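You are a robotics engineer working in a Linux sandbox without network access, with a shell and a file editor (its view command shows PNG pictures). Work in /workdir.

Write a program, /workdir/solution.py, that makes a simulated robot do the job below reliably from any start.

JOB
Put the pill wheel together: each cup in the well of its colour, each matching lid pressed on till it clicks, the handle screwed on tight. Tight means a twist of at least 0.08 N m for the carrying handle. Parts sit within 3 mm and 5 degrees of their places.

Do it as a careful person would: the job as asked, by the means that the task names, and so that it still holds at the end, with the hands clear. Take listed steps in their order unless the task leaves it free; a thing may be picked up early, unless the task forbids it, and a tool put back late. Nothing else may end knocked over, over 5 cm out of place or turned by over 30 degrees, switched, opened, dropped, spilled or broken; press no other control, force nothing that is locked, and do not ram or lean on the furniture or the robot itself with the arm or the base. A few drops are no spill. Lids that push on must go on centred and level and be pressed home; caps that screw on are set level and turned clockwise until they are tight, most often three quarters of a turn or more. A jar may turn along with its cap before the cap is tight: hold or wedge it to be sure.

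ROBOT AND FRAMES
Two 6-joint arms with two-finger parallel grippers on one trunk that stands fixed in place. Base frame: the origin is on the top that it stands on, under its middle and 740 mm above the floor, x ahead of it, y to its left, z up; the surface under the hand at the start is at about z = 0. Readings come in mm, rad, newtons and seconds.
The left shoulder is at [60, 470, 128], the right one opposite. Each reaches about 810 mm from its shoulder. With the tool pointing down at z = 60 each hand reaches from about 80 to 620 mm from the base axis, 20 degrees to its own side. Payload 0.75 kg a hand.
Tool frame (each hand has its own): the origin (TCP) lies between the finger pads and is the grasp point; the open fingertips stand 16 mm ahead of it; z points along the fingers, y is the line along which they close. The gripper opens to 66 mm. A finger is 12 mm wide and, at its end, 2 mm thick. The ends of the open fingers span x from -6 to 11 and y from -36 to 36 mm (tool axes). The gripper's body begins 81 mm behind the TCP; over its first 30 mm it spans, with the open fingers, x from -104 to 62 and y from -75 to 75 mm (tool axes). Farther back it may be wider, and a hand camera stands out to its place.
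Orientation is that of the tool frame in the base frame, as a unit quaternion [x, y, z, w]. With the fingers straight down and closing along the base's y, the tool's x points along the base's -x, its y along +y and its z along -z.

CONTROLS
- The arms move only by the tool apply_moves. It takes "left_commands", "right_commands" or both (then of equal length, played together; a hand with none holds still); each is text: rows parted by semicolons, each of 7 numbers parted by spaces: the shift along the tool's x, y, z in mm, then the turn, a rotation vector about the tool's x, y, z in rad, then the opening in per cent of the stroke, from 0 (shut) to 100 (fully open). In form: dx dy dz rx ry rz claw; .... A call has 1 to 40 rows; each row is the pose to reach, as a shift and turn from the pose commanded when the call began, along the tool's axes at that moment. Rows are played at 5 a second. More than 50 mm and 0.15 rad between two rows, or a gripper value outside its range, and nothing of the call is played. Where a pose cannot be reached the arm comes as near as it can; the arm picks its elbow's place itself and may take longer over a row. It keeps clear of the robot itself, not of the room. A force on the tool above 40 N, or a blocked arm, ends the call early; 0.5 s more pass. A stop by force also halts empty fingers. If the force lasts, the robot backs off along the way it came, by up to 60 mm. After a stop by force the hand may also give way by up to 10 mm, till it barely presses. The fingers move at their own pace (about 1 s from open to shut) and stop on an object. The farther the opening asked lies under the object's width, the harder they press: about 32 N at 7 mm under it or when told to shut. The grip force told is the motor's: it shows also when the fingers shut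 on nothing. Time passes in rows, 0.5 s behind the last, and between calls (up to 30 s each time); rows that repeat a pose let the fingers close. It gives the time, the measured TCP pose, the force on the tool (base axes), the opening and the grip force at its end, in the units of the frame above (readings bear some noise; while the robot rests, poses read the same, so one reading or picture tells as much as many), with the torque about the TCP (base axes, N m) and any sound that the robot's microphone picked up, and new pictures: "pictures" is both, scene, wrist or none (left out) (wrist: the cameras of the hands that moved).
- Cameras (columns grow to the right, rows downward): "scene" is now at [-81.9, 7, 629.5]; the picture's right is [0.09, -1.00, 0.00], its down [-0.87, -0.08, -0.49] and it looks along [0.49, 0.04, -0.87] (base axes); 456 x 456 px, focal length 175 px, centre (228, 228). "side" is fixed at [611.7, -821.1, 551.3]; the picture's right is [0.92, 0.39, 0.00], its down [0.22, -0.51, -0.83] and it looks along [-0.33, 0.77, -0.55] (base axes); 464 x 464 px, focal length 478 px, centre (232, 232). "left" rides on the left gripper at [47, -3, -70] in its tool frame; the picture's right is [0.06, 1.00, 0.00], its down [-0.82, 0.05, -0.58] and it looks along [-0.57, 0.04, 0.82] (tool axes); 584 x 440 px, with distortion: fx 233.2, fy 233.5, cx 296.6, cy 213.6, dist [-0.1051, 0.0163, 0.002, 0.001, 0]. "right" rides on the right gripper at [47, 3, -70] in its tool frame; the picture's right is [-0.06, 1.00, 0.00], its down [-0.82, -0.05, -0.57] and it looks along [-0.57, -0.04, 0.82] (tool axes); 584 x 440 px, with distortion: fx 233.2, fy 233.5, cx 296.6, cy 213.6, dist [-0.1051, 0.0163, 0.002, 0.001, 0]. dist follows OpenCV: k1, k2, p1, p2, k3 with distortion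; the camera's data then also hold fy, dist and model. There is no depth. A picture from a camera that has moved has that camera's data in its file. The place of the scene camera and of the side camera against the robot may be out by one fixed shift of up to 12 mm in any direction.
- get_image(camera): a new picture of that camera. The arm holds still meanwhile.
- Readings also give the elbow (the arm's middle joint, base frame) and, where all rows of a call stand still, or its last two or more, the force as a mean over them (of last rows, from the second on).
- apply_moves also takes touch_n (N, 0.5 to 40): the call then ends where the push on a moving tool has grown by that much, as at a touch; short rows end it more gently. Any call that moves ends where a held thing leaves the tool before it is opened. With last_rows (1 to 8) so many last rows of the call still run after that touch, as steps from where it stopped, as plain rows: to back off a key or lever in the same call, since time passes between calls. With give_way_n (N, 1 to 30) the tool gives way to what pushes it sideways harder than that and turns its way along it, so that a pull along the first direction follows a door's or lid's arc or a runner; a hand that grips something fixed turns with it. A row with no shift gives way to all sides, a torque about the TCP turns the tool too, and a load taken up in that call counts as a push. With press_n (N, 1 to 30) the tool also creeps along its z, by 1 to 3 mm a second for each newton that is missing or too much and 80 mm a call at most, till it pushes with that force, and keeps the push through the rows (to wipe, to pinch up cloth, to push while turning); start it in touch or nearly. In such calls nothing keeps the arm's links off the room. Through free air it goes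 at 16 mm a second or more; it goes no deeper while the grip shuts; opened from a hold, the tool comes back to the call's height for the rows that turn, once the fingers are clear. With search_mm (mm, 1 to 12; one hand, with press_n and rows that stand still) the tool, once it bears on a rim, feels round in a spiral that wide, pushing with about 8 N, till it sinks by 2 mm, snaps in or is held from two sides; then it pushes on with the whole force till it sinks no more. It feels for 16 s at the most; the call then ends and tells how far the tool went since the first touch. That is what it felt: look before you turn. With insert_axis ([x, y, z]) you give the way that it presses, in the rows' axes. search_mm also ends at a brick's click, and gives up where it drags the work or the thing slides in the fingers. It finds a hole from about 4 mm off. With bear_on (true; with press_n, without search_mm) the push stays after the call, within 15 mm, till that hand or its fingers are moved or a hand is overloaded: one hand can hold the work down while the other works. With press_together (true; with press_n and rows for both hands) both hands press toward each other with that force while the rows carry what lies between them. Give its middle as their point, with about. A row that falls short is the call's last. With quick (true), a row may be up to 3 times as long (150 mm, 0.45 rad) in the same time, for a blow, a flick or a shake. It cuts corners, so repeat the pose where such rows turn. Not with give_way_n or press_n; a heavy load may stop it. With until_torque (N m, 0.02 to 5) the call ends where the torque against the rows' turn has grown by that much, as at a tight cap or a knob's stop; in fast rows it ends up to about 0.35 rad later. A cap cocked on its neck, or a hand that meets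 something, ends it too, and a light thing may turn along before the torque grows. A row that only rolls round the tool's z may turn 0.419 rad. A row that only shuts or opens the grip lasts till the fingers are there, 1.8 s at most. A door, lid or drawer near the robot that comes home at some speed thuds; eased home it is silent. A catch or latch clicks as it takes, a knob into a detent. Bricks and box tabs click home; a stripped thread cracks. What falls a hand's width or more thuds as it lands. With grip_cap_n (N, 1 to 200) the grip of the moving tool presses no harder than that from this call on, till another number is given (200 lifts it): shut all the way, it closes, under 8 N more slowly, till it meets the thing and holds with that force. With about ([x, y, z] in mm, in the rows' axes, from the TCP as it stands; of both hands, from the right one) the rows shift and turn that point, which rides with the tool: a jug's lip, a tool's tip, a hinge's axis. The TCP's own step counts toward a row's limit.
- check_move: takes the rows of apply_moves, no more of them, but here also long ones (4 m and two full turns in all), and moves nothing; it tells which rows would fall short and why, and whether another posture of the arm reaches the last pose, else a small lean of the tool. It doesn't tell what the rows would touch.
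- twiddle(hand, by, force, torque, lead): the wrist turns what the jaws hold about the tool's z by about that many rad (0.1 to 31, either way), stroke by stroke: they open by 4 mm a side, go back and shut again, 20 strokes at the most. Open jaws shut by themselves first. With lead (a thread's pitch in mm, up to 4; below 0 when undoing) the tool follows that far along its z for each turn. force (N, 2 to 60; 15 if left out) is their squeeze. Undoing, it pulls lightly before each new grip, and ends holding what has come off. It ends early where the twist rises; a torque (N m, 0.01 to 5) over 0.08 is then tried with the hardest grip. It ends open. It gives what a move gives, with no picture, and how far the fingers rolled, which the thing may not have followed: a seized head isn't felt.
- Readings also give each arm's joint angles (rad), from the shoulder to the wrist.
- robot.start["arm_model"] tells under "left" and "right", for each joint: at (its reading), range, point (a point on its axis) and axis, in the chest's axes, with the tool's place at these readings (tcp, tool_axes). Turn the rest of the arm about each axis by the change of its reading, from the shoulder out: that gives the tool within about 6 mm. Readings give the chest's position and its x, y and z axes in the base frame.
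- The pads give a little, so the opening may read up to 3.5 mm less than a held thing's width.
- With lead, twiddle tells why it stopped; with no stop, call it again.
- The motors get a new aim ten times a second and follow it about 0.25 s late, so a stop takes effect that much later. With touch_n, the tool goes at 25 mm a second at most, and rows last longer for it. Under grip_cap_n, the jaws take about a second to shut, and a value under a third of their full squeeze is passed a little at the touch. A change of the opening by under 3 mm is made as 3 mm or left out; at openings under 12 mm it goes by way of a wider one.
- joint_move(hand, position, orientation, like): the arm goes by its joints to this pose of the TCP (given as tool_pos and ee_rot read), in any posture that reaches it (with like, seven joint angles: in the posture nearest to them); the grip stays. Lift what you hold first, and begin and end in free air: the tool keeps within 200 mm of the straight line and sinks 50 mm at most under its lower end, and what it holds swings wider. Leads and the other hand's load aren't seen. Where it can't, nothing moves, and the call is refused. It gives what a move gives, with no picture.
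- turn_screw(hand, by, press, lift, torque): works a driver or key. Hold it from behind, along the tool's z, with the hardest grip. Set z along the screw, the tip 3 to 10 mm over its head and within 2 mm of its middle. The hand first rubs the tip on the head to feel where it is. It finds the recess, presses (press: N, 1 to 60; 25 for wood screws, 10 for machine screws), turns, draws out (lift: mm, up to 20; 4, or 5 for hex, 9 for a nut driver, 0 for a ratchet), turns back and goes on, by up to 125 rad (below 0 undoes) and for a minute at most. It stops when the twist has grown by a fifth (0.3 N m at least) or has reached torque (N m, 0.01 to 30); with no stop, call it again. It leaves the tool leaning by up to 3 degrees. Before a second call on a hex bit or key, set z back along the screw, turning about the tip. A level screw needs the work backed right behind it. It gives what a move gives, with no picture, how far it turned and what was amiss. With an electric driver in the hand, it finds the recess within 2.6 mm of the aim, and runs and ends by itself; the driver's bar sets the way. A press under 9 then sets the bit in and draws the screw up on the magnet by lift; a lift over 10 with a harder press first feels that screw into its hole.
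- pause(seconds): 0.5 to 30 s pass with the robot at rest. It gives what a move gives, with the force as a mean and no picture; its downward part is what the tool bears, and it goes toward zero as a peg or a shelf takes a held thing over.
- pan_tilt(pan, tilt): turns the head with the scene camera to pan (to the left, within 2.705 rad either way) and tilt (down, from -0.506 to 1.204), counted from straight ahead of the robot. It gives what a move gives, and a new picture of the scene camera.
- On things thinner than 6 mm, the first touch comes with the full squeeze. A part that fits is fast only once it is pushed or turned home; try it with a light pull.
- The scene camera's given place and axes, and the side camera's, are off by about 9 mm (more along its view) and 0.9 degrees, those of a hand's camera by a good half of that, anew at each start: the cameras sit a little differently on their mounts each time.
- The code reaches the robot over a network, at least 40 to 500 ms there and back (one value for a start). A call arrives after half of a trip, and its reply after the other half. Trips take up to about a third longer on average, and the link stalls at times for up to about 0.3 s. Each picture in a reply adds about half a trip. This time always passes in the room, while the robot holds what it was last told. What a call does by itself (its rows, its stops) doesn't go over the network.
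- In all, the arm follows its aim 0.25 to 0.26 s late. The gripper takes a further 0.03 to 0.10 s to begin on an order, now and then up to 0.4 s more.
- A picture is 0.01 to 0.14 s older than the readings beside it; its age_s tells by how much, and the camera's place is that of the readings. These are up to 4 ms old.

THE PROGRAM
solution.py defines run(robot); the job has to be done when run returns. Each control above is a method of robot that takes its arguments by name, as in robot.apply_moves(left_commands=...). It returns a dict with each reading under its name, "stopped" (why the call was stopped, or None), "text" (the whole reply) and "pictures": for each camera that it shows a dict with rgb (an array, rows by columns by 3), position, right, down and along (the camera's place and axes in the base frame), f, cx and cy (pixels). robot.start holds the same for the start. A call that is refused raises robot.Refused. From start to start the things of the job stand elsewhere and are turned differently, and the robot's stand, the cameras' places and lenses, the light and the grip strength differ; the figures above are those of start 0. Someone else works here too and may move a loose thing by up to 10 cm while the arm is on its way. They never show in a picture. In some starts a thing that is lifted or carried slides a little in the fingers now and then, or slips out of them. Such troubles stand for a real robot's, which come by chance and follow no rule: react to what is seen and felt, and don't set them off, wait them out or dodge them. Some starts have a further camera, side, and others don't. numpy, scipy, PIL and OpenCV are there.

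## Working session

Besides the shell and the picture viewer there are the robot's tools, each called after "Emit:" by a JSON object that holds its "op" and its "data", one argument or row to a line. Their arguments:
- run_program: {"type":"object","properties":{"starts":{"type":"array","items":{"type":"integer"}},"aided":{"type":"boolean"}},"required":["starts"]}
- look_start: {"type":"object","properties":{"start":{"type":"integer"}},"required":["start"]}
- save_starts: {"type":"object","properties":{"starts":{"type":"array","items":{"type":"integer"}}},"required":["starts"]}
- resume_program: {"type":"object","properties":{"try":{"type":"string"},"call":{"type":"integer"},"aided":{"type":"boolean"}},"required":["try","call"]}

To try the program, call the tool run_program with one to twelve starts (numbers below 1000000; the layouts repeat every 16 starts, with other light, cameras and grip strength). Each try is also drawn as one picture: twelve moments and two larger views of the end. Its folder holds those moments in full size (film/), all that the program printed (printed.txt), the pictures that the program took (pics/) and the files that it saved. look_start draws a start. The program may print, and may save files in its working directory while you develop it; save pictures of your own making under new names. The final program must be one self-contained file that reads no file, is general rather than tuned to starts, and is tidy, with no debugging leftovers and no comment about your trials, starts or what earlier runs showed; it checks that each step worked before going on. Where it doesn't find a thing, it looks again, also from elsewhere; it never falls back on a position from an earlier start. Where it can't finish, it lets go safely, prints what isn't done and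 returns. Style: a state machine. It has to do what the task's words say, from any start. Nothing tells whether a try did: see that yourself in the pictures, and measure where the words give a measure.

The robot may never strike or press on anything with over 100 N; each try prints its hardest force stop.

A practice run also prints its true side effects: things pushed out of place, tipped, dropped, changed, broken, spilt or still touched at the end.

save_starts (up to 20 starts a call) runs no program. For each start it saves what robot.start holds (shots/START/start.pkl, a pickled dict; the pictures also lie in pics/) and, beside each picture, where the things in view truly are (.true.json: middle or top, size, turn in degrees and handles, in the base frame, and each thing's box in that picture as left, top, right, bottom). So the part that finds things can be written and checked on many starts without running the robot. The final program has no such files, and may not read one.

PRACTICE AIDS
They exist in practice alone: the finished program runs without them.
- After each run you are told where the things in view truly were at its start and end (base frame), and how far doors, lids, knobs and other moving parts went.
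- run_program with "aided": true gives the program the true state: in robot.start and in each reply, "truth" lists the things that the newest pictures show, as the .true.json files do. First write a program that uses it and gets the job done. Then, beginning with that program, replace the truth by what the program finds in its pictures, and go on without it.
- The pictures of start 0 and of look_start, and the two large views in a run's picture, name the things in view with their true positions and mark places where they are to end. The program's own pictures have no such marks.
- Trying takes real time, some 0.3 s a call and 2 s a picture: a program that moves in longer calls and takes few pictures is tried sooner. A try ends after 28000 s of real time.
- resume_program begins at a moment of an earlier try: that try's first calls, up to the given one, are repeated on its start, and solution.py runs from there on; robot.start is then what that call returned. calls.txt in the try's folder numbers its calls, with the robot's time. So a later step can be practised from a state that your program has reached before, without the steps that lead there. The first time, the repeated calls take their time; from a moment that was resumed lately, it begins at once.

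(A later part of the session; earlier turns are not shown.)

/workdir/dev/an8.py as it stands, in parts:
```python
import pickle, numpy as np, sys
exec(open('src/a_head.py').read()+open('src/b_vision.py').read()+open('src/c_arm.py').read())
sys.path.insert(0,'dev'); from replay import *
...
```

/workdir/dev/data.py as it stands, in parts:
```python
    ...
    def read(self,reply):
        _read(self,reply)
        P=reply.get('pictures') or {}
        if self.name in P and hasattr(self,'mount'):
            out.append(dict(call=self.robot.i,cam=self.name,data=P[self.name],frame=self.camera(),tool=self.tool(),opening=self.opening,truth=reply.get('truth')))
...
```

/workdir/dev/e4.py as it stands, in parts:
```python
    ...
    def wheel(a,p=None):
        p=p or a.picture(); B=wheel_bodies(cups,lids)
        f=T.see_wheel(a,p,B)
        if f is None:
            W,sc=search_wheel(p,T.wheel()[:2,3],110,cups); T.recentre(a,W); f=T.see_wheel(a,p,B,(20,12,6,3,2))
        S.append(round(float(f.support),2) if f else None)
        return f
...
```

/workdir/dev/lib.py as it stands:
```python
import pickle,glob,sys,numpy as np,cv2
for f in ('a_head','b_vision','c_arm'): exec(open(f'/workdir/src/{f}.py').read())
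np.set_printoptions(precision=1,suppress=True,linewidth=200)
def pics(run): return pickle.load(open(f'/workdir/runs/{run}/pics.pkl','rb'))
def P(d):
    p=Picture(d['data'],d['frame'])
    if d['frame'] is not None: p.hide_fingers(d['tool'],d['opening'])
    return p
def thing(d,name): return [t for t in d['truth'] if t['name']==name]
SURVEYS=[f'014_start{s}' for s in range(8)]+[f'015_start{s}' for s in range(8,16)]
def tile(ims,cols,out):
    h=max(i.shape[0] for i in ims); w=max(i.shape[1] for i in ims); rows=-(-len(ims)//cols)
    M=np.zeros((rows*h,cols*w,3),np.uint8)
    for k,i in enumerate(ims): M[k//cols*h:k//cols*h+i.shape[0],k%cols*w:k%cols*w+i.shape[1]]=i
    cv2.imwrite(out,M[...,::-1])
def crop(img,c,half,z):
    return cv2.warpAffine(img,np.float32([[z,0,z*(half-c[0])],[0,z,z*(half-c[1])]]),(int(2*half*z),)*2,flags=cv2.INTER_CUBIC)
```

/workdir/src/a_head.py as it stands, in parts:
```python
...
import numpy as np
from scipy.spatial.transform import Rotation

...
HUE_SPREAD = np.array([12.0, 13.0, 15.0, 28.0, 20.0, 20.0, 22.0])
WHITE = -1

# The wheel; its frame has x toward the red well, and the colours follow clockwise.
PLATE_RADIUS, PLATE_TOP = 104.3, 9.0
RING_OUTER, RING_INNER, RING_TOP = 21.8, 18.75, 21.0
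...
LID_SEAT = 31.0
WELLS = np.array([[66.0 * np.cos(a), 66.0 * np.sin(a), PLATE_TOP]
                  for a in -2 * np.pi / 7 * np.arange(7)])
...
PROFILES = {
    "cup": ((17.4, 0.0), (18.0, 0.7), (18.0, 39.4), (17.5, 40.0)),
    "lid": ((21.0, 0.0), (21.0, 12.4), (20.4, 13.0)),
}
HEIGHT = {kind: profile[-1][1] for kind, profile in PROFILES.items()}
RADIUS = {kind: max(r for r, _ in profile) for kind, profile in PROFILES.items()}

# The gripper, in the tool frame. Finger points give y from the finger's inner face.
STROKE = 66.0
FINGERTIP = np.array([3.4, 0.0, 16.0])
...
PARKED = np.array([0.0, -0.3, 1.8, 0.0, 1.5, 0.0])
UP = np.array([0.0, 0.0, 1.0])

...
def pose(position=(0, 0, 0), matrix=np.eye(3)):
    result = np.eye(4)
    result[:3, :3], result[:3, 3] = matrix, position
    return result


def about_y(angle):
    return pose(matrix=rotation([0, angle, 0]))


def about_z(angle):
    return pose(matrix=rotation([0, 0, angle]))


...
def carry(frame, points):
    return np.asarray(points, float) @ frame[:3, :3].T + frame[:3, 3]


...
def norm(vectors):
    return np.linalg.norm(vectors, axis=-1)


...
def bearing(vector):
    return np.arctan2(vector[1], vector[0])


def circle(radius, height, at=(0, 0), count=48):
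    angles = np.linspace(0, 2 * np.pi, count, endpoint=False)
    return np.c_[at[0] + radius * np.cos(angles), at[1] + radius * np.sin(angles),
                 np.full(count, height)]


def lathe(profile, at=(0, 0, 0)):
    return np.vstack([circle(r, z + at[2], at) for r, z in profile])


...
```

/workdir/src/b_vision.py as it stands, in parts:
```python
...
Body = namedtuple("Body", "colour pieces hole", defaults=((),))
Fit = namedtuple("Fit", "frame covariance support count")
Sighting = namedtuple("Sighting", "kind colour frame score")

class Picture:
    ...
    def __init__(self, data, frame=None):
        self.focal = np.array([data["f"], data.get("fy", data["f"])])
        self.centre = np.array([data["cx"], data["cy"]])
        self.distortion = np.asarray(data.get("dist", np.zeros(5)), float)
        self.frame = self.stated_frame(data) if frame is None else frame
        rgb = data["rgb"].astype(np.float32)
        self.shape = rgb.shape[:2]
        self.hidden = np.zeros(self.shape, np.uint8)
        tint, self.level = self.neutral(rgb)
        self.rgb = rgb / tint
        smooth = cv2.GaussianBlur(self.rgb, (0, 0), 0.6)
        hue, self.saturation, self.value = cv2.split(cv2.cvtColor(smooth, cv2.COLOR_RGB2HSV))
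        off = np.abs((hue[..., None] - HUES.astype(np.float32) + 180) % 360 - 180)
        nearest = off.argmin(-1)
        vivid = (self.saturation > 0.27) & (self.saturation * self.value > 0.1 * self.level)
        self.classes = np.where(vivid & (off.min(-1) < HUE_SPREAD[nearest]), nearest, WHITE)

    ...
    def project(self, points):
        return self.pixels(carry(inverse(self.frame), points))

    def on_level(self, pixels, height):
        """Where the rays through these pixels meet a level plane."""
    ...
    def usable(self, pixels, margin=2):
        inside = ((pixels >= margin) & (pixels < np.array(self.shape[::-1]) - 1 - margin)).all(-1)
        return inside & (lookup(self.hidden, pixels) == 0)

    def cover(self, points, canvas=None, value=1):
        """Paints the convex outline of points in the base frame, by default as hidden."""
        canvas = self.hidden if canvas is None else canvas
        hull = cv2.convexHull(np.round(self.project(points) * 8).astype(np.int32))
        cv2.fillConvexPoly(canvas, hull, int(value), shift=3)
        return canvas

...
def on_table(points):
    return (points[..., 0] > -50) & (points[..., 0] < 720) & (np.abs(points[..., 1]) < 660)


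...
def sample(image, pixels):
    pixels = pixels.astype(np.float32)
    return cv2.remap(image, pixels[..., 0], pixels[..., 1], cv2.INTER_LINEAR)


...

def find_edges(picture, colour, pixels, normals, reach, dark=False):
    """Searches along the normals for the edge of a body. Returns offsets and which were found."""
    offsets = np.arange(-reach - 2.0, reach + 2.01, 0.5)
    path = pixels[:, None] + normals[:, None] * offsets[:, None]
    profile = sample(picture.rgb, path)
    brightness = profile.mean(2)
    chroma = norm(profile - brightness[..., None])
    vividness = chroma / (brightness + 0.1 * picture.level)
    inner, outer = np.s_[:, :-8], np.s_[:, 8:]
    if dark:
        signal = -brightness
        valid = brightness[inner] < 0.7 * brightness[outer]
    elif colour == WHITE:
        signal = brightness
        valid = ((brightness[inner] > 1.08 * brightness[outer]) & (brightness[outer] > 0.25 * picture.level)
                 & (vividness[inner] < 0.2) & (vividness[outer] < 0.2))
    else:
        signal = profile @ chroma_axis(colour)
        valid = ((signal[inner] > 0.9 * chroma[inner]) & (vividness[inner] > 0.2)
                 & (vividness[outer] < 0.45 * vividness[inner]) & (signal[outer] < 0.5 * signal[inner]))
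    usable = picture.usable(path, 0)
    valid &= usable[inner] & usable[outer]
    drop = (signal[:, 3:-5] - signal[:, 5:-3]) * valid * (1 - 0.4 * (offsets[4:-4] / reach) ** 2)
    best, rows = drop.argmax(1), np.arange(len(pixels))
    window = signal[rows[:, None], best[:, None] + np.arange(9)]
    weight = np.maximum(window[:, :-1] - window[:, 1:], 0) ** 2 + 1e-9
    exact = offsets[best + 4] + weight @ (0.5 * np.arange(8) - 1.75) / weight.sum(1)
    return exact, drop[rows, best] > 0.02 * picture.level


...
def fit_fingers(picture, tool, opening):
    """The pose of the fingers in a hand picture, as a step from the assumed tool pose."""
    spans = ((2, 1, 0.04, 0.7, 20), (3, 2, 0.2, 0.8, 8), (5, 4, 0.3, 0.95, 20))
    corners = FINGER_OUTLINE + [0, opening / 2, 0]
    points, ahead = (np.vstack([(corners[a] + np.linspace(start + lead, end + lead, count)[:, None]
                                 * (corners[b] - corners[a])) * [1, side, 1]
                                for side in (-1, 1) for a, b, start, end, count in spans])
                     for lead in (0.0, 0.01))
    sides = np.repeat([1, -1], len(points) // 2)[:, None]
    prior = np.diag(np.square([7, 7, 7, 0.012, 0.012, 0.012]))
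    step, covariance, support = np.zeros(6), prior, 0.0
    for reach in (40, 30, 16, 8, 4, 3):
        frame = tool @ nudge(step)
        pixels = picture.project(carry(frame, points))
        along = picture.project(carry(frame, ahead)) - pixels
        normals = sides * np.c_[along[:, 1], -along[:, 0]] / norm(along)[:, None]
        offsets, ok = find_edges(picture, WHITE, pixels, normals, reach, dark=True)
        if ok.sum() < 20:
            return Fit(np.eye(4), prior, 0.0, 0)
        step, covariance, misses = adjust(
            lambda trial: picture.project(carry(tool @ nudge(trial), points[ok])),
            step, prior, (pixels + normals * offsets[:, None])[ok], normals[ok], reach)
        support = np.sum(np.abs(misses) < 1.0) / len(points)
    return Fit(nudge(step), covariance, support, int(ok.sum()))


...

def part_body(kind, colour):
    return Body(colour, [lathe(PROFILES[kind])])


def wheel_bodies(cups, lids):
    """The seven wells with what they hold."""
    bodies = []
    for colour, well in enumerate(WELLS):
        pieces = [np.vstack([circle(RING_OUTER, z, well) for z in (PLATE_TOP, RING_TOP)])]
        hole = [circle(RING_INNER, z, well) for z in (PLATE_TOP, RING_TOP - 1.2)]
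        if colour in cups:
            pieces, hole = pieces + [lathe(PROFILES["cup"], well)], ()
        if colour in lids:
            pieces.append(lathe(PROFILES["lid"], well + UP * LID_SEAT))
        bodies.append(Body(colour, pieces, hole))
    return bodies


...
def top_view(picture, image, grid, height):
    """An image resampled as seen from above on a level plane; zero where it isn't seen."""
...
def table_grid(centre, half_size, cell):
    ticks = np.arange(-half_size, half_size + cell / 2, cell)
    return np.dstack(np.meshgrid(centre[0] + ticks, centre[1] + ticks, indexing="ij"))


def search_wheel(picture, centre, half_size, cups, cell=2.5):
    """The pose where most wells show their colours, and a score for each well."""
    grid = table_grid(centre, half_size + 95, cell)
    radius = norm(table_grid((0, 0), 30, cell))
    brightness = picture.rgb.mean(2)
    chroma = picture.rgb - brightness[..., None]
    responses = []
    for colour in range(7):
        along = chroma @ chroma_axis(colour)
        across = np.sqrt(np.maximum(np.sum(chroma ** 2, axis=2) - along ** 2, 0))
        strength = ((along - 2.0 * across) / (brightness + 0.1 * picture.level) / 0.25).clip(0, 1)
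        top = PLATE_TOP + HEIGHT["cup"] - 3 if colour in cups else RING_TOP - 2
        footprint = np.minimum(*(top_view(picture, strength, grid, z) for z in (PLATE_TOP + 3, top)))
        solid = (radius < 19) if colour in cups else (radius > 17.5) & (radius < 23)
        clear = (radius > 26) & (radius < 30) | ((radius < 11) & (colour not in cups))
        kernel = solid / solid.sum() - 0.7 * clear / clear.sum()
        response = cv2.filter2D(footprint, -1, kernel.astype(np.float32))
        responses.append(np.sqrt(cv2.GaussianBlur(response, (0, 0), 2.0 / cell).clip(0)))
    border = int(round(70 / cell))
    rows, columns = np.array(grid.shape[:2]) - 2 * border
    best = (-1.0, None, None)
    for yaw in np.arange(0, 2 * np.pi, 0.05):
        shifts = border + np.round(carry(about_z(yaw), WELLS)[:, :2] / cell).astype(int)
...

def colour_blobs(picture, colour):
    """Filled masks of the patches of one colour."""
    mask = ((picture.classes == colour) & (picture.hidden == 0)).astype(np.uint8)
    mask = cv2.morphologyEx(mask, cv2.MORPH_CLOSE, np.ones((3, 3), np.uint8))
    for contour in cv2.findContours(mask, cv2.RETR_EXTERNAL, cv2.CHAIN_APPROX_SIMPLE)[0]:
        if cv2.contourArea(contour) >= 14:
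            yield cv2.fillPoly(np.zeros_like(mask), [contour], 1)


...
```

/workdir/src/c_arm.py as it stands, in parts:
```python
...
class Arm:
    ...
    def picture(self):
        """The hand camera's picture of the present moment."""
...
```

View /workdir/dev/a.png

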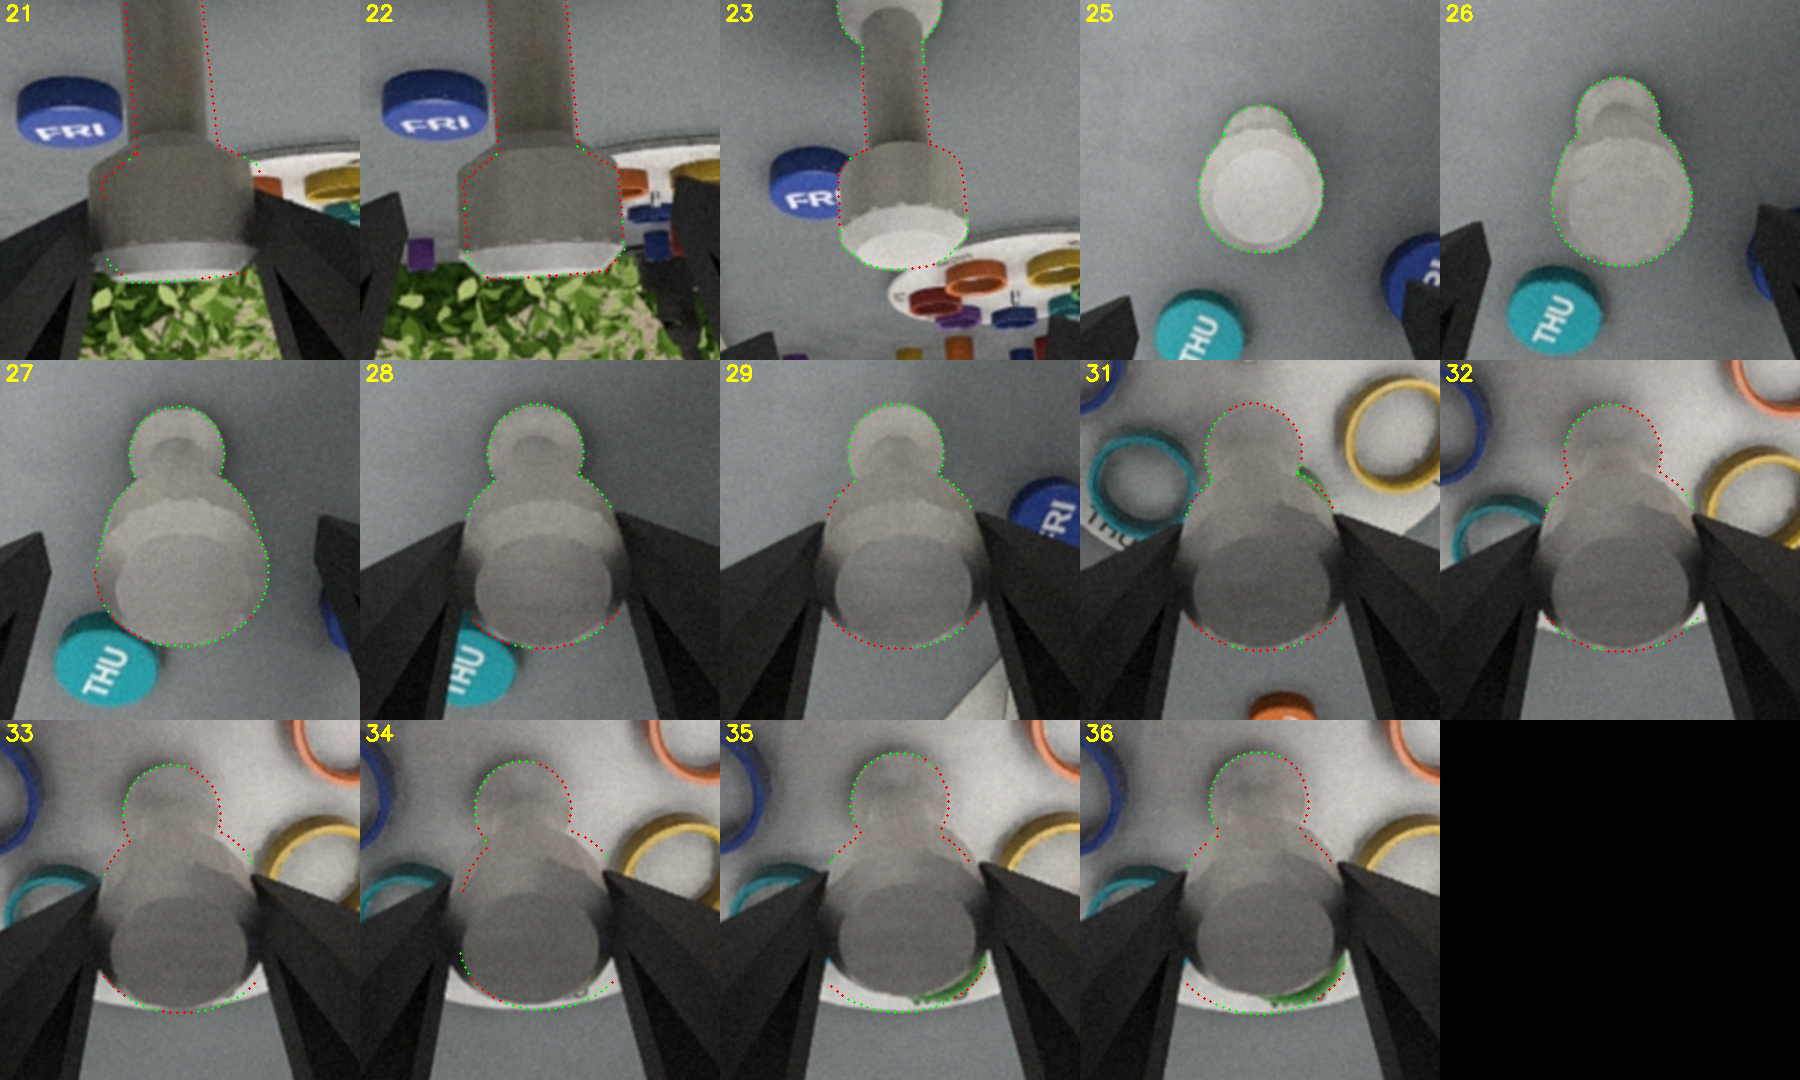

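```bash
cd /workdir && python3 - <<'E'
import re
a=open('src/a_head.py').read()
a=a.replace('''WHITE = -1
''','''WHITE, IVORY, BLACK = -1, -2, -3  # the plate, the handle, the fingers
''')
a=a.replace('''    "lid": ((21.0, 0.0), (21.0, 12.4), (20.4, 13.0)),
}''','''    "lid": ((21.0, 0.0), (21.0, 12.4), (20.4, 13.0)),
    "handle": ((15.0, 0.0), (15.0, 4.0), (8.5, 14.0), (8.5, 54.0), (16.2, 60.0), (16.2, 76.0), (12.2, 80.0)),
}''')
a=a.replace('''
# The gripper, in''','''
Part = namedtuple("Part", "kind colour")
HANDLE = Part("handle", IVORY)
PARTS = [Part(kind, colour) for kind in ("cup", "lid") for colour in range(7)] + [HANDLE]

# The gripper, in''')
open('src/a_head.py','w').write(a)
b=open('src/b_vision.py').read()
b=b.replace('Sighting = namedtuple("Sighting", "kind colour frame score")','Sighting = namedtuple("Sighting", "overlap frame")')
b=b.replace('def find_edges(picture, colour, pixels, normals, reach, dark=False):','def find_edges(picture, colour, pixels, normals, reach):')
b=b.replace('''    if dark:
        signal = -brightness
        valid = brightness[inner] < 0.7 * brightness[outer]
''','''    if colour == BLACK:
        signal = -brightness
        valid = brightness[inner] < 0.7 * brightness[outer]
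    elif colour == IVORY:
        tones = np.log(sample(picture.smooth, path) + 0.2 * picture.level) * picture.level
        change = np.diff(tones, axis=1, prepend=tones[:, :1])
        signal = -np.cumsum(norm(change) - 0.2 * change.sum(2), axis=1)
        valid = (vividness[inner] < 0.25) & (norm(tones[inner] - tones[outer]) > 0.06 * picture.level)
''')
b=b.replace("find_edges(picture, WHITE, pixels, normals, reach, dark=True)","find_edges(picture, BLACK, pixels, normals, reach)")
b=b.replace('''        smooth = cv2.GaussianBlur(self.rgb, (0, 0), 0.6)
        hue, self.saturation, self.value = cv2.split(cv2.cvtColor(smooth, cv2.COLOR_RGB2HSV))''','''        self.smooth = cv2.GaussianBlur(self.rgb, (0, 0), 0.6)
        hue, saturation, self.value = cv2.split(cv2.cvtColor(self.smooth, cv2.COLOR_RGB2HSV))''')
b=b.replace("vivid = (self.saturation > 0.27) & (self.saturation * self.value > 0.1 * self.level)","vivid = (saturation > 0.27) & (saturation * self.value > 0.1 * self.level)")
b=b.replace('''def part_body(kind, colour):
    return Body(colour, [lathe(PROFILES[kind])])


def wheel_bodies(cups, lids):
    """The seven wells with what they hold."""''','''def pieces_of(kind):
    """A part's shape as convex pieces."""
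    profile = PROFILES[kind]
    return [lathe(span) for span in ((profile[:3], profile[2:4], profile[3:]) if kind == "handle" else (profile,))]


def body_of(part):
    return Body(part.colour, pieces_of(part.kind))


def seat_of(part):
    """Where a part's foot belongs, in the wheel's frame."""
    if part == HANDLE:
        return UP * PLATE_TOP
    return WELLS[part.colour] + UP * LID_SEAT * (part.kind == "lid")


def wheel_bodies(fitted):
    """The seven wells with what they hold."""''')
b=b.replace('''        if colour in cups:
            pieces, hole = pieces + [lathe(PROFILES["cup"], well)], ()
        if colour in lids:
            pieces.append(lathe(PROFILES["lid"], well + UP * LID_SEAT))
        bodies.append(Body(colour, pieces, hole))''','''        held = [lathe(PROFILES[part.kind], seat_of(part)) for part in PARTS if part in fitted and part.colour == colour]
        bodies.append(Body(colour, pieces + held, () if held else hole))''')
b=b.replace('def search_wheel(picture, centre, half_size, cups, cell=2.5):','def search_wheel(picture, centre, half_size, fitted, cell=2.5):')
b=b.replace('''        top = PLATE_TOP + HEIGHT["cup"] - 3 if colour in cups else RING_TOP - 2''','''        filled = Part("cup", colour) in fitted
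        top = PLATE_TOP + HEIGHT["cup"] - 3 if filled else RING_TOP - 2''')
b=b.replace("solid = (radius < 19) if colour in cups else","solid = (radius < 19) if filled else").replace("((radius < 11) & (colour not in cups))","((radius < 11) & (not filled))")
i=b.index('def colour_blobs')
b=b[:i]+'''def find_sheet(picture, wheel, cell=5.0):
    """The outlines on the table of big pale things other than the wheel."""
    grid = table_grid((70, 0), 650, cell)
    busy = top_view(picture, (picture.value > 1.25 * picture.level) | (picture.classes != WHITE), grid, 0.0) > 0.5
    busy &= on_table(grid) & (norm(grid - wheel[:2, 3]) > PLATE_RADIUS + 25)
    busy = cv2.morphologyEx(busy.astype(np.uint8), cv2.MORPH_CLOSE, np.ones((3, 3), np.uint8))
    solid = cv2.fillPoly(np.zeros_like(busy), contours(busy), 1)
    solid = cv2.morphologyEx(solid, cv2.MORPH_OPEN, np.ones((19, 13), np.uint8).T)
    hulls = [cv2.convexHull(contour)[:, 0] for contour in contours(solid) if cv2.contourArea(contour) > 150]
    return [grid[hull[:, 1], hull[:, 0]] for hull in hulls]


def contours(mask):
    return cv2.findContours(mask, cv2.RETR_EXTERNAL, cv2.CHAIN_APPROX_SIMPLE)[0]


def pale_mask(picture):
    """Where the picture is colourless and brighter than the table round about."""
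    shrink = max(1.0, 130 * picture.focal[0] / picture.frame[2, 3] / 31)
    brightness = np.where(picture.hidden > 0, picture.level, picture.value).clip(0, 255).astype(np.uint8)
    small = cv2.resize(brightness, None, fx=1 / shrink, fy=1 / shrink, interpolation=cv2.INTER_AREA)
    background = cv2.resize(cv2.medianBlur(small, 31), picture.shape[::-1])
    return (picture.value > 1.17 * background) & (picture.classes == WHITE)


def blobs(picture, colour):
    """Filled masks of the patches of one colour."""
    mask = pale_mask(picture) if colour == IVORY else picture.classes == colour
    mask = cv2.morphologyEx((mask & (picture.hidden == 0)).astype(np.uint8), cv2.MORPH_CLOSE, np.ones((3, 3), np.uint8))
    for contour in contours(mask):
        if cv2.contourArea(contour) >= 14:
            yield cv2.fillPoly(np.zeros_like(mask), [contour], 1) & (picture.hidden == 0)


def centroid(mask):
    moments = cv2.moments(mask, True)
    return np.array([moments["m10"], moments["m01"]]) / max(moments["m00"], 1)


def shape_mask(picture, frame, pieces):
    shape = np.zeros(picture.shape, np.uint8)
    for piece in pieces:
        picture.cover(carry(frame, piece), shape)
    return shape & (picture.hidden == 0)


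def match_blob(picture, blob, pieces, attitude):
    """Shifts a shape over the table until it covers a blob."""
    middle = carry(attitude, np.vstack(pieces).mean(0))
    wanted = picture.on_level(centroid(blob), middle[2])
    frame = pose(wanted - middle) @ attitude
    for last in (False, False, True):
        shape = shape_mask(picture, frame, pieces)
        if last or not shape.any():
            shown = picture.usable(picture.project(carry(frame, np.vstack(pieces)))).mean()
            overlap = np.count_nonzero(shape & blob) / np.count_nonzero(shape | blob)
            return Sighting(overlap * min(1.0, 0.3 + shown), frame)
        frame = pose(wanted - picture.on_level(centroid(shape), middle[2])) @ frame


def lying(kind, yaw):
    return pose(UP * RADIUS[kind]) @ about_z(yaw) @ about_y(np.pi / 2) @ pose(-UP * HEIGHT[kind] / 2)


def match_part(picture, blob, kind, may_lie):
    """The best reading of a blob as a part that stands on the table, or else lies on it."""
    pieces = pieces_of(kind)
    best = match_blob(picture, blob, pieces, np.eye(4))
    size = np.count_nonzero(blob) / max(np.count_nonzero(shape_mask(picture, best.frame, pieces)), 1)
    if not may_lie or best.overlap > 0.93 or not 0.3 < size < 3:
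        return best
    match = lambda yaw: match_blob(picture, blob, pieces, lying(kind, yaw))
    overlap = lambda sighting: sighting.overlap
    rough = max(map(match, np.arange(0, 2 * np.pi if kind == "handle" else np.pi, np.pi / 8)), key=overlap)
    fine = max(map(match, bearing(rough.frame[:, 2]) + np.array([-0.16, -0.08, 0, 0.08, 0.16])), key=overlap)
    return fine if fine.overlap > best.overlap + 0.03 else best
'''
open('src/b_vision.py','w').write(b)
E
cat > dev/t3.py <<'E'
exec(open('dev/lib.py').read())
import time
NAME={'cup':'pill cup','lid':'pill cup lid','handle':'carrying handle'}
for r in SURVEYS:
    t0=time.time()
    d=[d for d in pics(r) if d['cam']=='scene'][0]; p=P(d)
    W,sc=search_wheel(p,(290,0),260,set()); sh=find_sheet(p,W)
    p.cover(carry(W,np.vstack([circle(108,0),circle(100,25)])))
    for h in sh: p.cover(np.c_[h,np.zeros(len(h))])
    out=[];errs=[];junk=[]
    for colour in list(range(7))+[IVORY]:
        for b in blobs(p,colour):
            g=p.on_level(centroid(b),10.)
            if not on_table(g): continue
            ks=('handle',) if colour==IVORY else ('cup','lid')
            S={k:match_part(p,b,k,k=='handle') for k in ks}
            tk=None
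            for k in ks:
                T=thing(d,NAME[k]); t=T[colour if k!='handle' else 0]
                e=(carry(S[k].frame,[0,0,HEIGHT[k]/2])-t['centre'])[:2]
                if norm(e)<45: tk=k; errs.append(e)
            if tk: out.append('%s%s:%.1f'%(tk[0],'/'.join('%d'%(100*S[k].overlap) for k in ks),np.median(p.value[b>0])/p.level))
            else: junk.append((colour,round(max(s.overlap for s in S.values()),2),g[:2].astype(int).tolist()))
    print(r[4:],'w%.2f'%sc.min(),[(h[:,0].min(),h[:,1].min(),h[:,1].max()) for h in np.array(sh,object)] if 0 else [np.r_[h[:,0].min(),h[:,1].min(),h[:,1].max()].tolist() for h in sh],len(out),'err',np.mean(errs,0),'%.0f'%norm(errs).max(),' '.join(out),[j for j in junk if j[1]>0.3],'%.1fs'%(time.time()-t0))
E
python3 dev/t3.py
```

```text
start0 w0.45 [[620.0, -155.0, 90.0]] 13 err [ 20.5 -13.2] 44 c94/87:0.7 l82/98:1.9 c90/72:0.9 l75/88:1.6 c92/74:0.9 l70/81:1.4 c81/74:0.5 c93/73:0.7 c90/79:0.6 l60/84:1.2 l47/53:1.6 c78/72:0.6 h69:1.8 [(0, np.float64(0.86), [613, -386]), (1, np.float64(0.55), [698, 140]), (4, np.float64(0.92), [587, -278]), (-2, np.float64(0.38), [29, -624]), (-2, np.float64(0.37), [131, -218]), (-2, np.float64(0.57), [147, 636])] 0.9s
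start1 w0.31 [[575.0, -115.0, 240.0]] 15 err [-11.8  -6.7] 26 c83/79:0.7 l61/78:1.4 l73/94:1.5 c93/76:1.0 l68/96:1.3 c93/73:0.9 c80/83:0.7 l50/68:1.3 l75/93:1.4 c77/76:0.8 c83/83:0.6 l44/60:1.2 c76/76:0.7 l62/79:1.3 h63:1.6 [(-2, np.float64(0.56), [112, 587])] 0.8s
start2 w0.20 [[565.0, -65.0, 305.0]] 15 err [-21.   -1.5] 27 l77/88:1.4 c82/72:0.8 c89/76:1.0 l58/83:1.4 c92/75:1.0 l69/88:1.5 l45/54:1.2 c70/75:0.7 l63/76:1.4 c72/77:0.8 c77/73:0.6 l44/58:1.0 c83/82:0.8 l48/60:1.3 h67:1.6 [(-2, np.float64(0.35), [1, -584]), (-2, np.float64(0.39), [14, 591])] 0.7s
start3 w0.30 [[585.0, -290.0, 30.0]] 15 err [12.2 10.2] 20 c88/81:0.8 l65/87:1.2 c94/81:1.0 l65/93:1.6 l76/97:1.6 c96/73:1.1 l56/74:1.1 c75/72:0.6 c87/74:0.8 l59/79:1.4 c81/78:0.6 l57/76:1.2 c83/78:0.7 l65/78:1.4 h62:1.6 [(1, np.float64(0.47), [687, 95]), (-2, np.float64(0.39), [-14, 554]), (-2, np.float64(0.4), [40, -556]), (-2, np.float64(0.46), [79, 575]), (-2, np.float64(0.39), [148, 614]), (-2, np.float64(0.32), [663, -635])] 0.9s
start4 w0.12 [[585.0, 605.0, 650.0], [505.0, -315.0, 170.0], [305.0, 605.0, 650.0], [165.0, 605.0, 650.0]] 15 err [-18.3  -0.4] 22 l72/89:1.4 c85/81:0.8 l86/92:1.7 c92/77:1.1 l72/92:1.6 c94/80:1.1 c79/82:0.7 l62/79:1.1 c88/86:0.8 l67/88:1.3 c80/84:0.7 l41/55:1.1 l53/68:1.1 c74/75:0.7 h61:1.5 [(-2, np.float64(0.35), [-28, 614]), (-2, np.float64(0.36), [3, -598]), (-2, np.float64(0.51), [122, 608]), (-2, np.float64(0.45), [681, -547])] 0.8s
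start5 w0.48 [[545.0, 20.0, 490.0]] 15 err [ 7.2 -4.2] 15 l79/92:1.5 c95/69:0.8 l72/95:1.6 c93/65:0.9 l77/92:1.6 c89/71:0.9 l45/55:1.3 c79/74:0.6 c90/80:0.7 l69/93:1.4 c84/70:0.6 l69/84:1.2 c83/73:0.7 l46/62:1.3 h81:1.7 [(1, np.float64(0.31), [709, -499]), (-2, np.float64(0.37), [-8, -565]), (-2, np.float64(0.34), [3, 571]), (-2, np.float64(0.35), [46, 487]), (-2, np.float64(0.37), [153, 555]), (-2, np.float64(0.43), [549, 402]), (-2, np.float64(0.43), [699, -499])] 1.0s
start6 w0.17 [[575.0, -55.0, 225.0], [125.0, -650.0, -555.0]] 15 err [-4.6 -0.7] 8 l74/89:1.4 c81/79:0.8 l81/92:1.8 c94/70:1.0 l70/92:1.6 c94/76:1.0 c87/83:0.7 l47/62:1.2 l63/78:1.5 c87/72:0.7 c80/78:0.7 l54/71:1.0 c86/78:0.7 l54/62:1.4 h78:1.6 [(1, np.float64(0.53), [666, 296]), (-2, np.float64(0.39), [17, 590]), (-2, np.float64(0.36), [20, -596]), (-2, np.float64(0.34), [129, 577]), (-2, np.float64(0.39), [128, -639]), (-2, np.float64(0.52), [581, -649]), (-2, np.float64(0.54), [709, 218])] 1.0s
start7 w0.65 [[565.0, -190.0, 275.0]] 15 err [  2.2 -31.3] 35 c94/83:0.7 l59/86:1.3 c96/78:0.9 l69/94:1.7 c96/73:0.9 l72/94:1.5 l73/81:1.4 c82/82:0.6 l73/89:1.5 c86/78:0.7 l63/83:1.2 c80/71:0.6 l73/86:1.5 c78/73:0.5 h71:1.7 [(-2, np.float64(0.32), [-19, -447]), (-2, np.float64(0.57), [-18, -530]), (-2, np.float64(0.44), [127, 584]), (-2, np.float64(0.64), [269, 615]), (-2, np.float64(0.65), [532, 648])] 1.1s
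start8 w0.16 [[585.0, -125.0, 140.0]] 15 err [  8.3 -17.6] 24 l59/83:1.2 c85/71:0.7 c91/82:0.9 l71/95:1.7 c89/78:1.0 l65/95:1.6 l62/76:1.2 c75/76:0.7 c86/87:0.8 l63/80:1.1 c79/75:0.6 l58/75:1.2 l67/78:1.3 c76/77:0.7 h73:1.8 [(1, np.float64(0.5), [678, 208]), (-2, np.float64(0.32), [22, 652]), (-2, np.float64(0.38), [32, -610]), (-2, np.float64(0.52), [71, 572]), (-2, np.float64(0.35), [68, -510]), (-2, np.float64(0.38), [139, 597]), (-2, np.float64(0.66), [282, 635])] 1.0s
start9 w0.28 [[545.0, -230.0, 180.0]] 15 err [ 0.5 -2.1] 12 c92/89:0.8 l59/84:1.3 c95/74:1.1 l61/94:1.4 c86/87:1.1 l69/89:1.4 l75/90:1.3 c82/75:0.7 l67/92:1.2 c92/79:0.8 l37/45:1.2 c87/76:0.8 l82/93:1.5 c84/75:0.8 h77:1.6 [(-2, np.float64(0.32), [-4, 587]), (-2, np.float64(0.32), [-7, -585]), (-2, np.float64(0.5), [147, 609]), (-2, np.float64(0.63), [246, 624]), (-2, np.float64(0.35), [373, 632]), (-2, np.float64(0.36), [448, 621]), (-2, np.float64(0.73), [519, 655]), (-2, np.float64(0.47), [625, -233]), (-2, np.float64(0.56), [671, -641])] 1.2s
start10 w0.08 [[525.0, 605.0, 650.0], [505.0, -255.0, 220.0], [110.0, 600.0, 650.0], [-45.0, 600.0, 650.0]] 15 err [-4.9 -1.6] 13 c77/81:0.8 l70/86:1.2 l60/86:1.3 c90/80:1.0 c93/81:0.9 l68/99:1.4 l22/26:1.3 c71/75:0.6 c84/86:0.8 l54/70:1.4 c76/71:0.6 l56/77:1.0 l62/78:1.0 c69/76:0.7 h66:1.5 [(-2, np.float64(0.37), [24, -587])] 0.7s
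start11 w0.23 [[575.0, -185.0, 205.0]] 15 err [-6.8 22.8] 34 c79/82:0.7 l55/74:1.3 c91/78:1.0 l69/93:1.7 c95/80:1.1 l68/95:1.3 c72/76:0.7 l44/49:1.4 l73/88:1.4 c80/79:0.7 c70/76:0.7 l44/57:1.1 l55/73:1.2 c74/77:0.7 h74:1.7 [(-2, np.float64(0.36), [44, -618]), (-2, np.float64(0.38), [19, -546]), (-2, np.float64(0.5), [135, 643]), (-2, np.float64(0.55), [626, -626]), (-2, np.float64(0.39), [706, -548])] 1.0s
start12 w0.18 [[625.0, -240.0, -40.0]] 12 err [ 18.9 -14.8] 40 l79/95:1.4 c87/71:0.8 l19/23:1.2 c93/67:1.0 c91/75:1.0 l71/93:1.4 c88/77:0.7 l69/93:1.5 c90/73:0.7 c90/88:0.7 l50/58:1.5 c84/75:0.7 [(1, np.float64(0.5), [707, 11]), (2, np.float64(0.42), [141, -286]), (3, np.float64(0.8), [447, -438]), (5, np.float64(0.85), [408, -347]), (-2, np.float64(0.41), [130, 615]), (-2, np.float64(0.33), [187, 656]), (-2, np.float64(0.7), [388, -212])] 0.9s
start13 w0.32 [[675.0, 565.0, 650.0], [585.0, -260.0, -60.0], [575.0, 600.0, 650.0], [270.0, 560.0, 650.0], [135.0, 560.0, 650.0]] 15 err [11.7 -9. ] 29 c87/89:0.8 l72/88:1.4 c97/77:1.0 l65/97:1.6 l74/91:1.4 c93/75:0.9 c74/74:0.6 l51/71:1.2 c77/78:0.7 l60/86:1.3 c85/82:0.7 l48/65:1.1 c79/83:0.7 l56/73:1.4 h75:1.6 [(1, np.float64(0.55), [656, -10]), (1, np.float64(0.57), [672, 102]), (3, np.float64(0.57), [-27, 575]), (3, np.float64(0.66), [58, 659]), (3, np.float64(0.59), [528, 595]), (3, np.float64(0.45), [638, 581]), (-2, np.float64(0.4), [26, -606]), (-2, np.float64(0.54), [252, 568]), (-2, np.float64(0.47), [565, 575])] 0.9s
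start14 w0.10 [[595.0, -210.0, 120.0]] 15 err [11.7  0.6] 19 l65/83:1.1 c87/78:0.8 l75/95:1.8 c92/76:1.0 c89/87:1.0 l64/93:1.7 l77/77:1.5 c77/74:0.8 c86/89:0.8 l63/86:1.3 l50/63:1.1 c71/75:0.7 l52/60:1.5 c76/76:0.7 h65:1.7 [(1, np.float64(0.51), [706, 184]), (-2, np.float64(0.37), [33, -572]), (-2, np.float64(0.39), [44, 591]), (-2, np.float64(0.37), [144, 615]), (-2, np.float64(0.55), [292, 655])] 0.9s
start15 w0.41 [[520.0, -195.0, 275.0]] 15 err [-9.4 24.1] 35 c82/82:0.7 l61/80:1.1 l88/92:1.5 c90/75:1.0 c90/78:1.0 l69/87:1.5 c79/77:0.7 l52/64:1.1 l74/82:1.5 c84/85:0.8 l43/52:1.2 c71/75:0.6 c77/75:0.7 l54/66:1.3 h73:1.4 [(-2, np.float64(0.35), [16, 616]), (-2, np.float64(0.37), [27, -549])] 0.8s
```

```bash
cd /workdir && python3 - <<'E'
b=open('src/b_vision.py').read()
i=b.index('def find_sheet'); j=b.index('def contours')
b=b[:i]+'''def find_sheets(picture, wheel, cell=5.0):
    """The outlines on the table of big pale things that stand at its far side."""
    grid = table_grid((90, 0), 650, cell)
    busy = top_view(picture, (picture.value > 1.25 * picture.level) | (picture.classes != WHITE), grid, 0.0) > 0.5
    busy &= (norm(grid - wheel[:2, 3]) > PLATE_RADIUS + 25) & (np.abs(grid[..., 1]) < 540)
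    busy[-1] = True
    busy = cv2.morphologyEx(busy.astype(np.uint8), cv2.MORPH_CLOSE, np.ones((3, 3), np.uint8))
    solid = cv2.fillPoly(np.zeros_like(busy), contours(busy), 1)
    solid = cv2.morphologyEx(solid, cv2.MORPH_OPEN, np.ones((9, 31), np.uint8))
    hulls = [cv2.convexHull(contour)[:, 0] for contour in contours(solid) if contour[:, 0, 1].max() == len(grid) - 1]
    return [grid[hull[:, 1], hull[:, 0]] for hull in hulls]


'''+b[j:]
b=b.replace('''    return (picture.value > 1.17 * background) & (picture.classes == WHITE)''','''    return (picture.value > 1.2 * np.maximum(background, 0.9 * picture.level)) & (picture.classes == WHITE)''')
i=b.index('def blobs'); j=b.index('def centroid')
b=b[:i]+'''def blobs(picture, colour):
    """Filled masks of the patches of one colour."""
    shown = picture.hidden == 0
    mask = pale_mask(picture) if colour == IVORY else picture.classes == colour
    joiner = np.ones((3, 3) if colour == IVORY else (5, 5), np.uint8)
    for contour in contours(cv2.morphologyEx((mask & shown).astype(np.uint8), cv2.MORPH_CLOSE, joiner)):
        if cv2.contourArea(contour) >= 14:
            outline = contour if colour == IVORY else cv2.convexHull(contour)
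            yield cv2.fillPoly(np.zeros(picture.shape, np.uint8), [outline], 1) & shown


def plain_around(picture, blob):
    """How much of a blob's surroundings looks like bare table."""
    near, far = (cv2.dilate(blob, np.ones((size, size), np.uint8)) for size in (7, 15))
    ring = (far > near) & (picture.hidden == 0)
    plain = (picture.classes[ring] == WHITE) & (np.abs(picture.value[ring] / picture.level - 0.9) < 0.45)
    return plain.sum() / max(len(plain), 1)


'''+b[j:]
open('src/b_vision.py','w').write(b)
a=open('src/a_head.py').read()
a=a.replace("from scipy.spatial.transform import Rotation","from scipy.optimize import linear_sum_assignment\nfrom scipy.spatial.transform import Rotation")
open('src/a_head.py','w').write(a)
E
cat > src/d_table.py <<'E'

# ---------------------------------------------------------------- the table

def middle_of(part, frame):
    return carry(frame, UP * HEIGHT[part.kind] / 2)


class Table:
    """What is known of the things on the table."""

    def __init__(self, tracker):
        self.tracker = tracker
        self.loose = {}
        self.fitted = set()
        self.sheets = []
        self.mirages = []

    def seat(self, part, wheel=None):
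        return (self.tracker.wheel() if wheel is None else wheel) @ pose(seat_of(part))

    def obstacles(self, but=None):
        """Upright cylinders as rows of x, y, radius and height, without one part and its well."""
        rows = list(ROBOT_BODY) + [(*self.tracker.wheel()[:2, 3], PLATE_RADIUS, PLATE_TOP)]
        for part in PARTS:
            kind = part.kind
            if part in self.fitted and part.colour != getattr(but, "colour", None):
                foot = self.seat(part)[:3, 3]
                rows.append((*foot[:2], RADIUS[kind], foot[2] + HEIGHT[kind]))
            elif part in self.loose and part != but:
                frame = self.loose[part]
                top = carry(frame, lathe(PROFILES[kind]))[:, 2].max()
                rows += [(*carry(frame, UP * HEIGHT[kind] * share)[:2], RADIUS[kind], top) for share in (0.15, 0.5, 0.85)]
        for outline in self.sheets:
            front = outline[:, 0].min()
            rows += [(front + back, y, 30, height) for back, height in ((25, 70), (70, 150), (115, 260))
                     for y in np.arange(outline[:, 1].min(), outline[:, 1].max() + 20, 40)]
        return np.array(rows)

    def hide_known(self, picture):
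        """Hides the wheel and the sheet, whose colours could be taken for loose parts."""
        wheel = self.tracker.wheel()
        slack = 0.015 * norm(picture.frame[:3, 3] - wheel[:3, 3])
        shapes = [lathe(((PLATE_RADIUS + slack, 0), (PLATE_RADIUS + slack, RING_TOP)))]
        shapes += [lathe([(RADIUS[part.kind] + slack, z) for z in (0, HEIGHT[part.kind] + slack)], seat_of(part))
                   for part in self.fitted]
        for shape in shapes:
            picture.cover(carry(wheel, shape))
        for outline in self.sheets:
            picture.cover(np.c_[outline, np.zeros(len(outline))])

    def note(self, picture, close, without=None):
        """Updates the places of the loose parts that a picture shows, and returns these parts."""
        self.hide_known(picture)
        seen = set()
        for colour in (*range(7), IVORY):
            wanted = [part for part in PARTS if part.colour == colour and part not in self.fitted and part != without]
            readings = [[self.reading(picture, blob, part, close) for part in wanted]
                        for blob in (blobs(picture, colour) if wanted else ()) if self.in_range(picture, blob, close)]
            scores = np.array([[score for score, _ in row] for row in readings]).reshape(len(readings), len(wanted))
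            for row, column in zip(*linear_sum_assignment(scores, maximize=True)):
                if scores[row, column] > 0:
                    self.loose[wanted[column]] = readings[row][column][1]
                    seen.add(wanted[column])
        return seen

    @staticmethod
    def in_range(picture, blob, close):
        spot = picture.on_level(centroid(blob), 15.0)
        return on_table(spot) and not (close and norm(spot - picture.frame[:3, 3]) > 360)

    def reading(self, picture, blob, part, close):
        """How well a blob passes for a part (zero if not at all), and the part's pose if so."""
        overlap, frame = match_part(picture, blob, part.kind, may_lie=close or part == HANDLE)
        place = middle_of(part, frame)
        if overlap < (0.72 if close else 0.5):
            return 0.0, frame
        brighter = np.log(np.median(picture.value[blob > 0]) / picture.level).clip(-0.6, 0.6)
        score = overlap + 0.5 * plain_around(picture, blob) + 0.3 * brighter * (-1 if part.kind == "cup" else 1)
        if close and part in self.loose and norm(place - middle_of(part, self.loose[part])) < 35:
            score += 0.15
        if not close and any(other == part and norm(place - spot) < 35 for other, spot in self.mirages):
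            score -= 0.6
        return max(score - 0.7, 0.0), frame
E
sed -i "s/^UP = np.array/ROBOT_BODY = ((0, 0, 55, 80), (-12, 0, 30, 200), (-35, 0, 32, 700),  # x, y, radius, height\n              (60, 470, 105, 40), (60, 470, 72, 330), (60, -470, 105, 40), (60, -470, 72, 330))\nUP = np.array/" src/a_head.py
sed -i "s/('a_head','b_vision','c_arm')/('a_head','b_vision','c_arm','d_table')/" dev/lib.py
cat > dev/t3.py <<'E'
exec(open('dev/lib.py').read())
import time
NAME={'cup':'pill cup','lid':'pill cup lid','handle':'carrying handle'}
class TT:
    def wheel(s): return s.W
def truth(D,part):
    d=[d for d in D if d['cam']=='scene'][0]
    return np.array(thing(d,NAME[part.kind])[max(part.colour,0)]['centre'],float)
for r in SURVEYS:
    t0=time.time(); D=pics(r)
    d=[d for d in D if d['cam']=='scene'][0]; p=P(d)
    W,sc=search_wheel(p,(290,0),260,set()); tw=np.array(thing(d,'pill wheel')[0]['centre'],float)
    sh=pose(np.r_[tw[:2]-W[:2,3],0]); p.frame=sh@p.frame
    T=TT(); T.W=sh@W; tb=Table(T); tb.sheets=find_sheets(p,T.W)
    seen=tb.note(p,False)
    e=[norm(middle_of(k,f)-truth(D,k)) for k,f in tb.loose.items()]
    print(r[4:],'w%.2f'%np.median(sc),[np.r_[h[:,0].min(),h[:,1].min(),h[:,1].max()].tolist() for h in tb.sheets],len(seen),'max %.0f'%max(e),'%.1fs'%(time.time()-t0),end=' | ')
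    hd=tb.loose[HANDLE][:3,2]
    for d in D:
        if d['cam']=='scene': continue
        t0=time.time(); seen=tb.note(P(d),True)
        e=[norm(middle_of(k,tb.loose[k])-truth(D,k)) for k in seen]
        print('%d%s:%.0f%s'%(len(seen),'h'*(HANDLE in seen),max(e+[0]),'L'*sum(tb.loose[k][2,2]<0.9 for k in seen if k!=HANDLE)),end=' ')
    print('dir %.2f'%(hd@tb.loose[HANDLE][:3,2]),'%.1fs'%(time.time()-t0))
E
python3 dev/t3.py
```

```text
start0 w0.59 [[605.0, -165.0, 320.0]] 15 max 27 0.7s | 4:24L 2:24 4:18 3:42LL 2:3 1:353L 3h:6 2:6 2:5 dir 1.00 0.3s
start1 w0.47 [[585.0, -205.0, 255.0]] 15 max 18 0.6s | 1:10 3:12 2:11 3:25L 1:8 3:9L 6h:8 4h:8 3h:9 dir 1.00 0.4s
start2 w0.37 [[575.0, -160.0, 305.0]] 15 max 11 0.5s | 2:34L 5:13L 1:12 3:19 2:5L 3:531L 4h:20L 5h:3 3h:6 dir 1.00 0.3s
start3 w0.59 [[580.0, -345.0, 130.0]] 15 max 13 0.6s | 2:17 3:9 2:10 3:18L 2:551L 3:6L 6h:7 3h:4 3h:4 dir 1.00 0.4s
start4 w0.50 [[525.0, -335.0, 180.0]] 15 max 503 0.9s | 6:39L 3:13L 2:4 5:493LLL 2:325L 5:495L 2h:6 3h:7 4h:13 dir -0.95 0.4s
start5 w0.57 [[545.0, 15.0, 525.0]] 15 max 10 0.8s | 2:25 4:6L 2:6 2:12L 2:589L 1:2 5h:7 2h:4 1h:3 dir 1.00 0.3s
start6 w0.41 [[580.0, -130.0, 345.0]] 15 max 8 0.6s | 3:14 5:587L 3:8 3:34 2:15 3:6 2h:6 2h:5 4h:12 dir 0.99 0.5s
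start7 w0.70 [[565.0, -175.0, 310.0]] 15 max 14 0.6s | 4:9 4:11 2:5 4:29 1:21 5:12 5h:24LL 3h:11 4h:11 dir 1.00 0.3s
start8 w0.45 [[575.0, -205.0, 270.0]] 15 max 5 0.6s | 1:7 1:6 1:212L 1:17 0:0 0:0 2h:2 2h:3 1h:3 dir 1.00 0.1s
start9 w0.47 [[545.0, -320.0, 185.0]] 15 max 13 1.0s | 5h:356LL 4:584LL 4:5 4:491LL 2:14L 4:9L 7h:12 4h:11 3h:9L dir 1.00 0.3s
start10 w0.34 [[515.0, -270.0, 240.0]] 15 max 7 0.5s | 3:25L 3:289L 1:18 4:13L 3:3 3:4 4h:2 3h:3 2:3 dir 1.00 0.4s
start11 w0.45 [[575.0, -280.0, 190.0]] 15 max 13 0.8s | 2:21L 3:5 2:4 2:10 1:5L 3:370LL 2h:7 1h:6 3h:6 dir 1.00 0.3s
start12 w0.38 [[605.0, -305.0, 185.0]] 15 max 26 0.6s | 4:17L 3:11 3:9 2:15 3:13L 3:3 5h:22L 3h:3 3h:5 dir 1.00 0.4s
start13 w0.40 [[575.0, -340.0, 155.0]] 15 max 18 0.7s | 3:35 4:15 4:15 4:326LL 3:7 2:6 3h:5 1h:5 3h:7 dir 1.00 0.6s
start14 w0.27 [[590.0, -245.0, 225.0]] 15 max 9 0.5s | 3:32 3:11 3:9 3:12 4:6 3:5 4h:6 3h:5 3h:5 dir 1.00 0.3s
start15 w0.56 [[535.0, -230.0, 260.0]] 15 max 14 0.6s | 5:22 4:381L 5:7 4:26 2:474L 2:398L 4h:9 4h:7 5h:8 dir 1.00 0.3s
```

```bash
cd /workdir && cat > dev/t4.py <<'E'
exec(open('dev/t3.py').read().split('for r in SURVEYS')[0])
D=pics('014_start4'); d=[d for d in D if d['cam']=='scene'][0]; p=P(d)
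W,sc=search_wheel(p,(290,0),260,set()); T=TT(); T.W=W; tb=Table(T); tb.sheets=find_sheets(p,W); tb.note(p,False)
print({k:f[:3,3] for k,f in tb.loose.items() if norm(middle_of(k,f)-truth(D,k))>45})
for b in blobs(p,IVORY):
    if tb.in_range(p,b,False): print(centroid(b),b.sum(),match_part(p,b,'handle',True).overlap,plain_around(p,b),np.median(p.value[b>0])/p.level)
im=d['data']['rgb'].copy(); im[p.hidden>0]//=2; m=im.copy(); m[pale_mask(p)]=(255,0,0)
tile([cv2.resize(x[100:380],None,fx=2,fy=2) for x in (im,m)],2,'dev/a.png')
E
python3 dev/t4.py
```

```text
{Part(kind='handle', colour=-2): array([ 724.2, -679.4,   16.2])}
[ 24.2 308.5] 339 0.49023861171366595 0.2853297442799462 1.5406923
[418.5 293.2] 35 0.09198813056379822 0.5074183976261127 1.0910584
[ 54.1 264.5] 104 0.4103585657370518 0.2494172494172494 1.3500524
[ 65.4 239.1] 252 0.6379310344827587 0.447463768115942 1.6088098
[ 77.  212.4] 40 0.20725388601036268 0.3141025641025641 1.4494262
[ 88.7 199.1] 32 0.1366120218579235 0.5107142857142857 1.3611462
[284.5 195.9] 79 0.5851851851851851 1.0 1.5346333
[ 85.3 185.4] 110 0.7142857142857143 0.288135593220339 1.5302595
[336.8 157.2] 56 0.4434782608695652 0.871875 1.2676283
[358.  155.1] 115 0.6766917293233082 0.9014423076923077 1.5037888
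```

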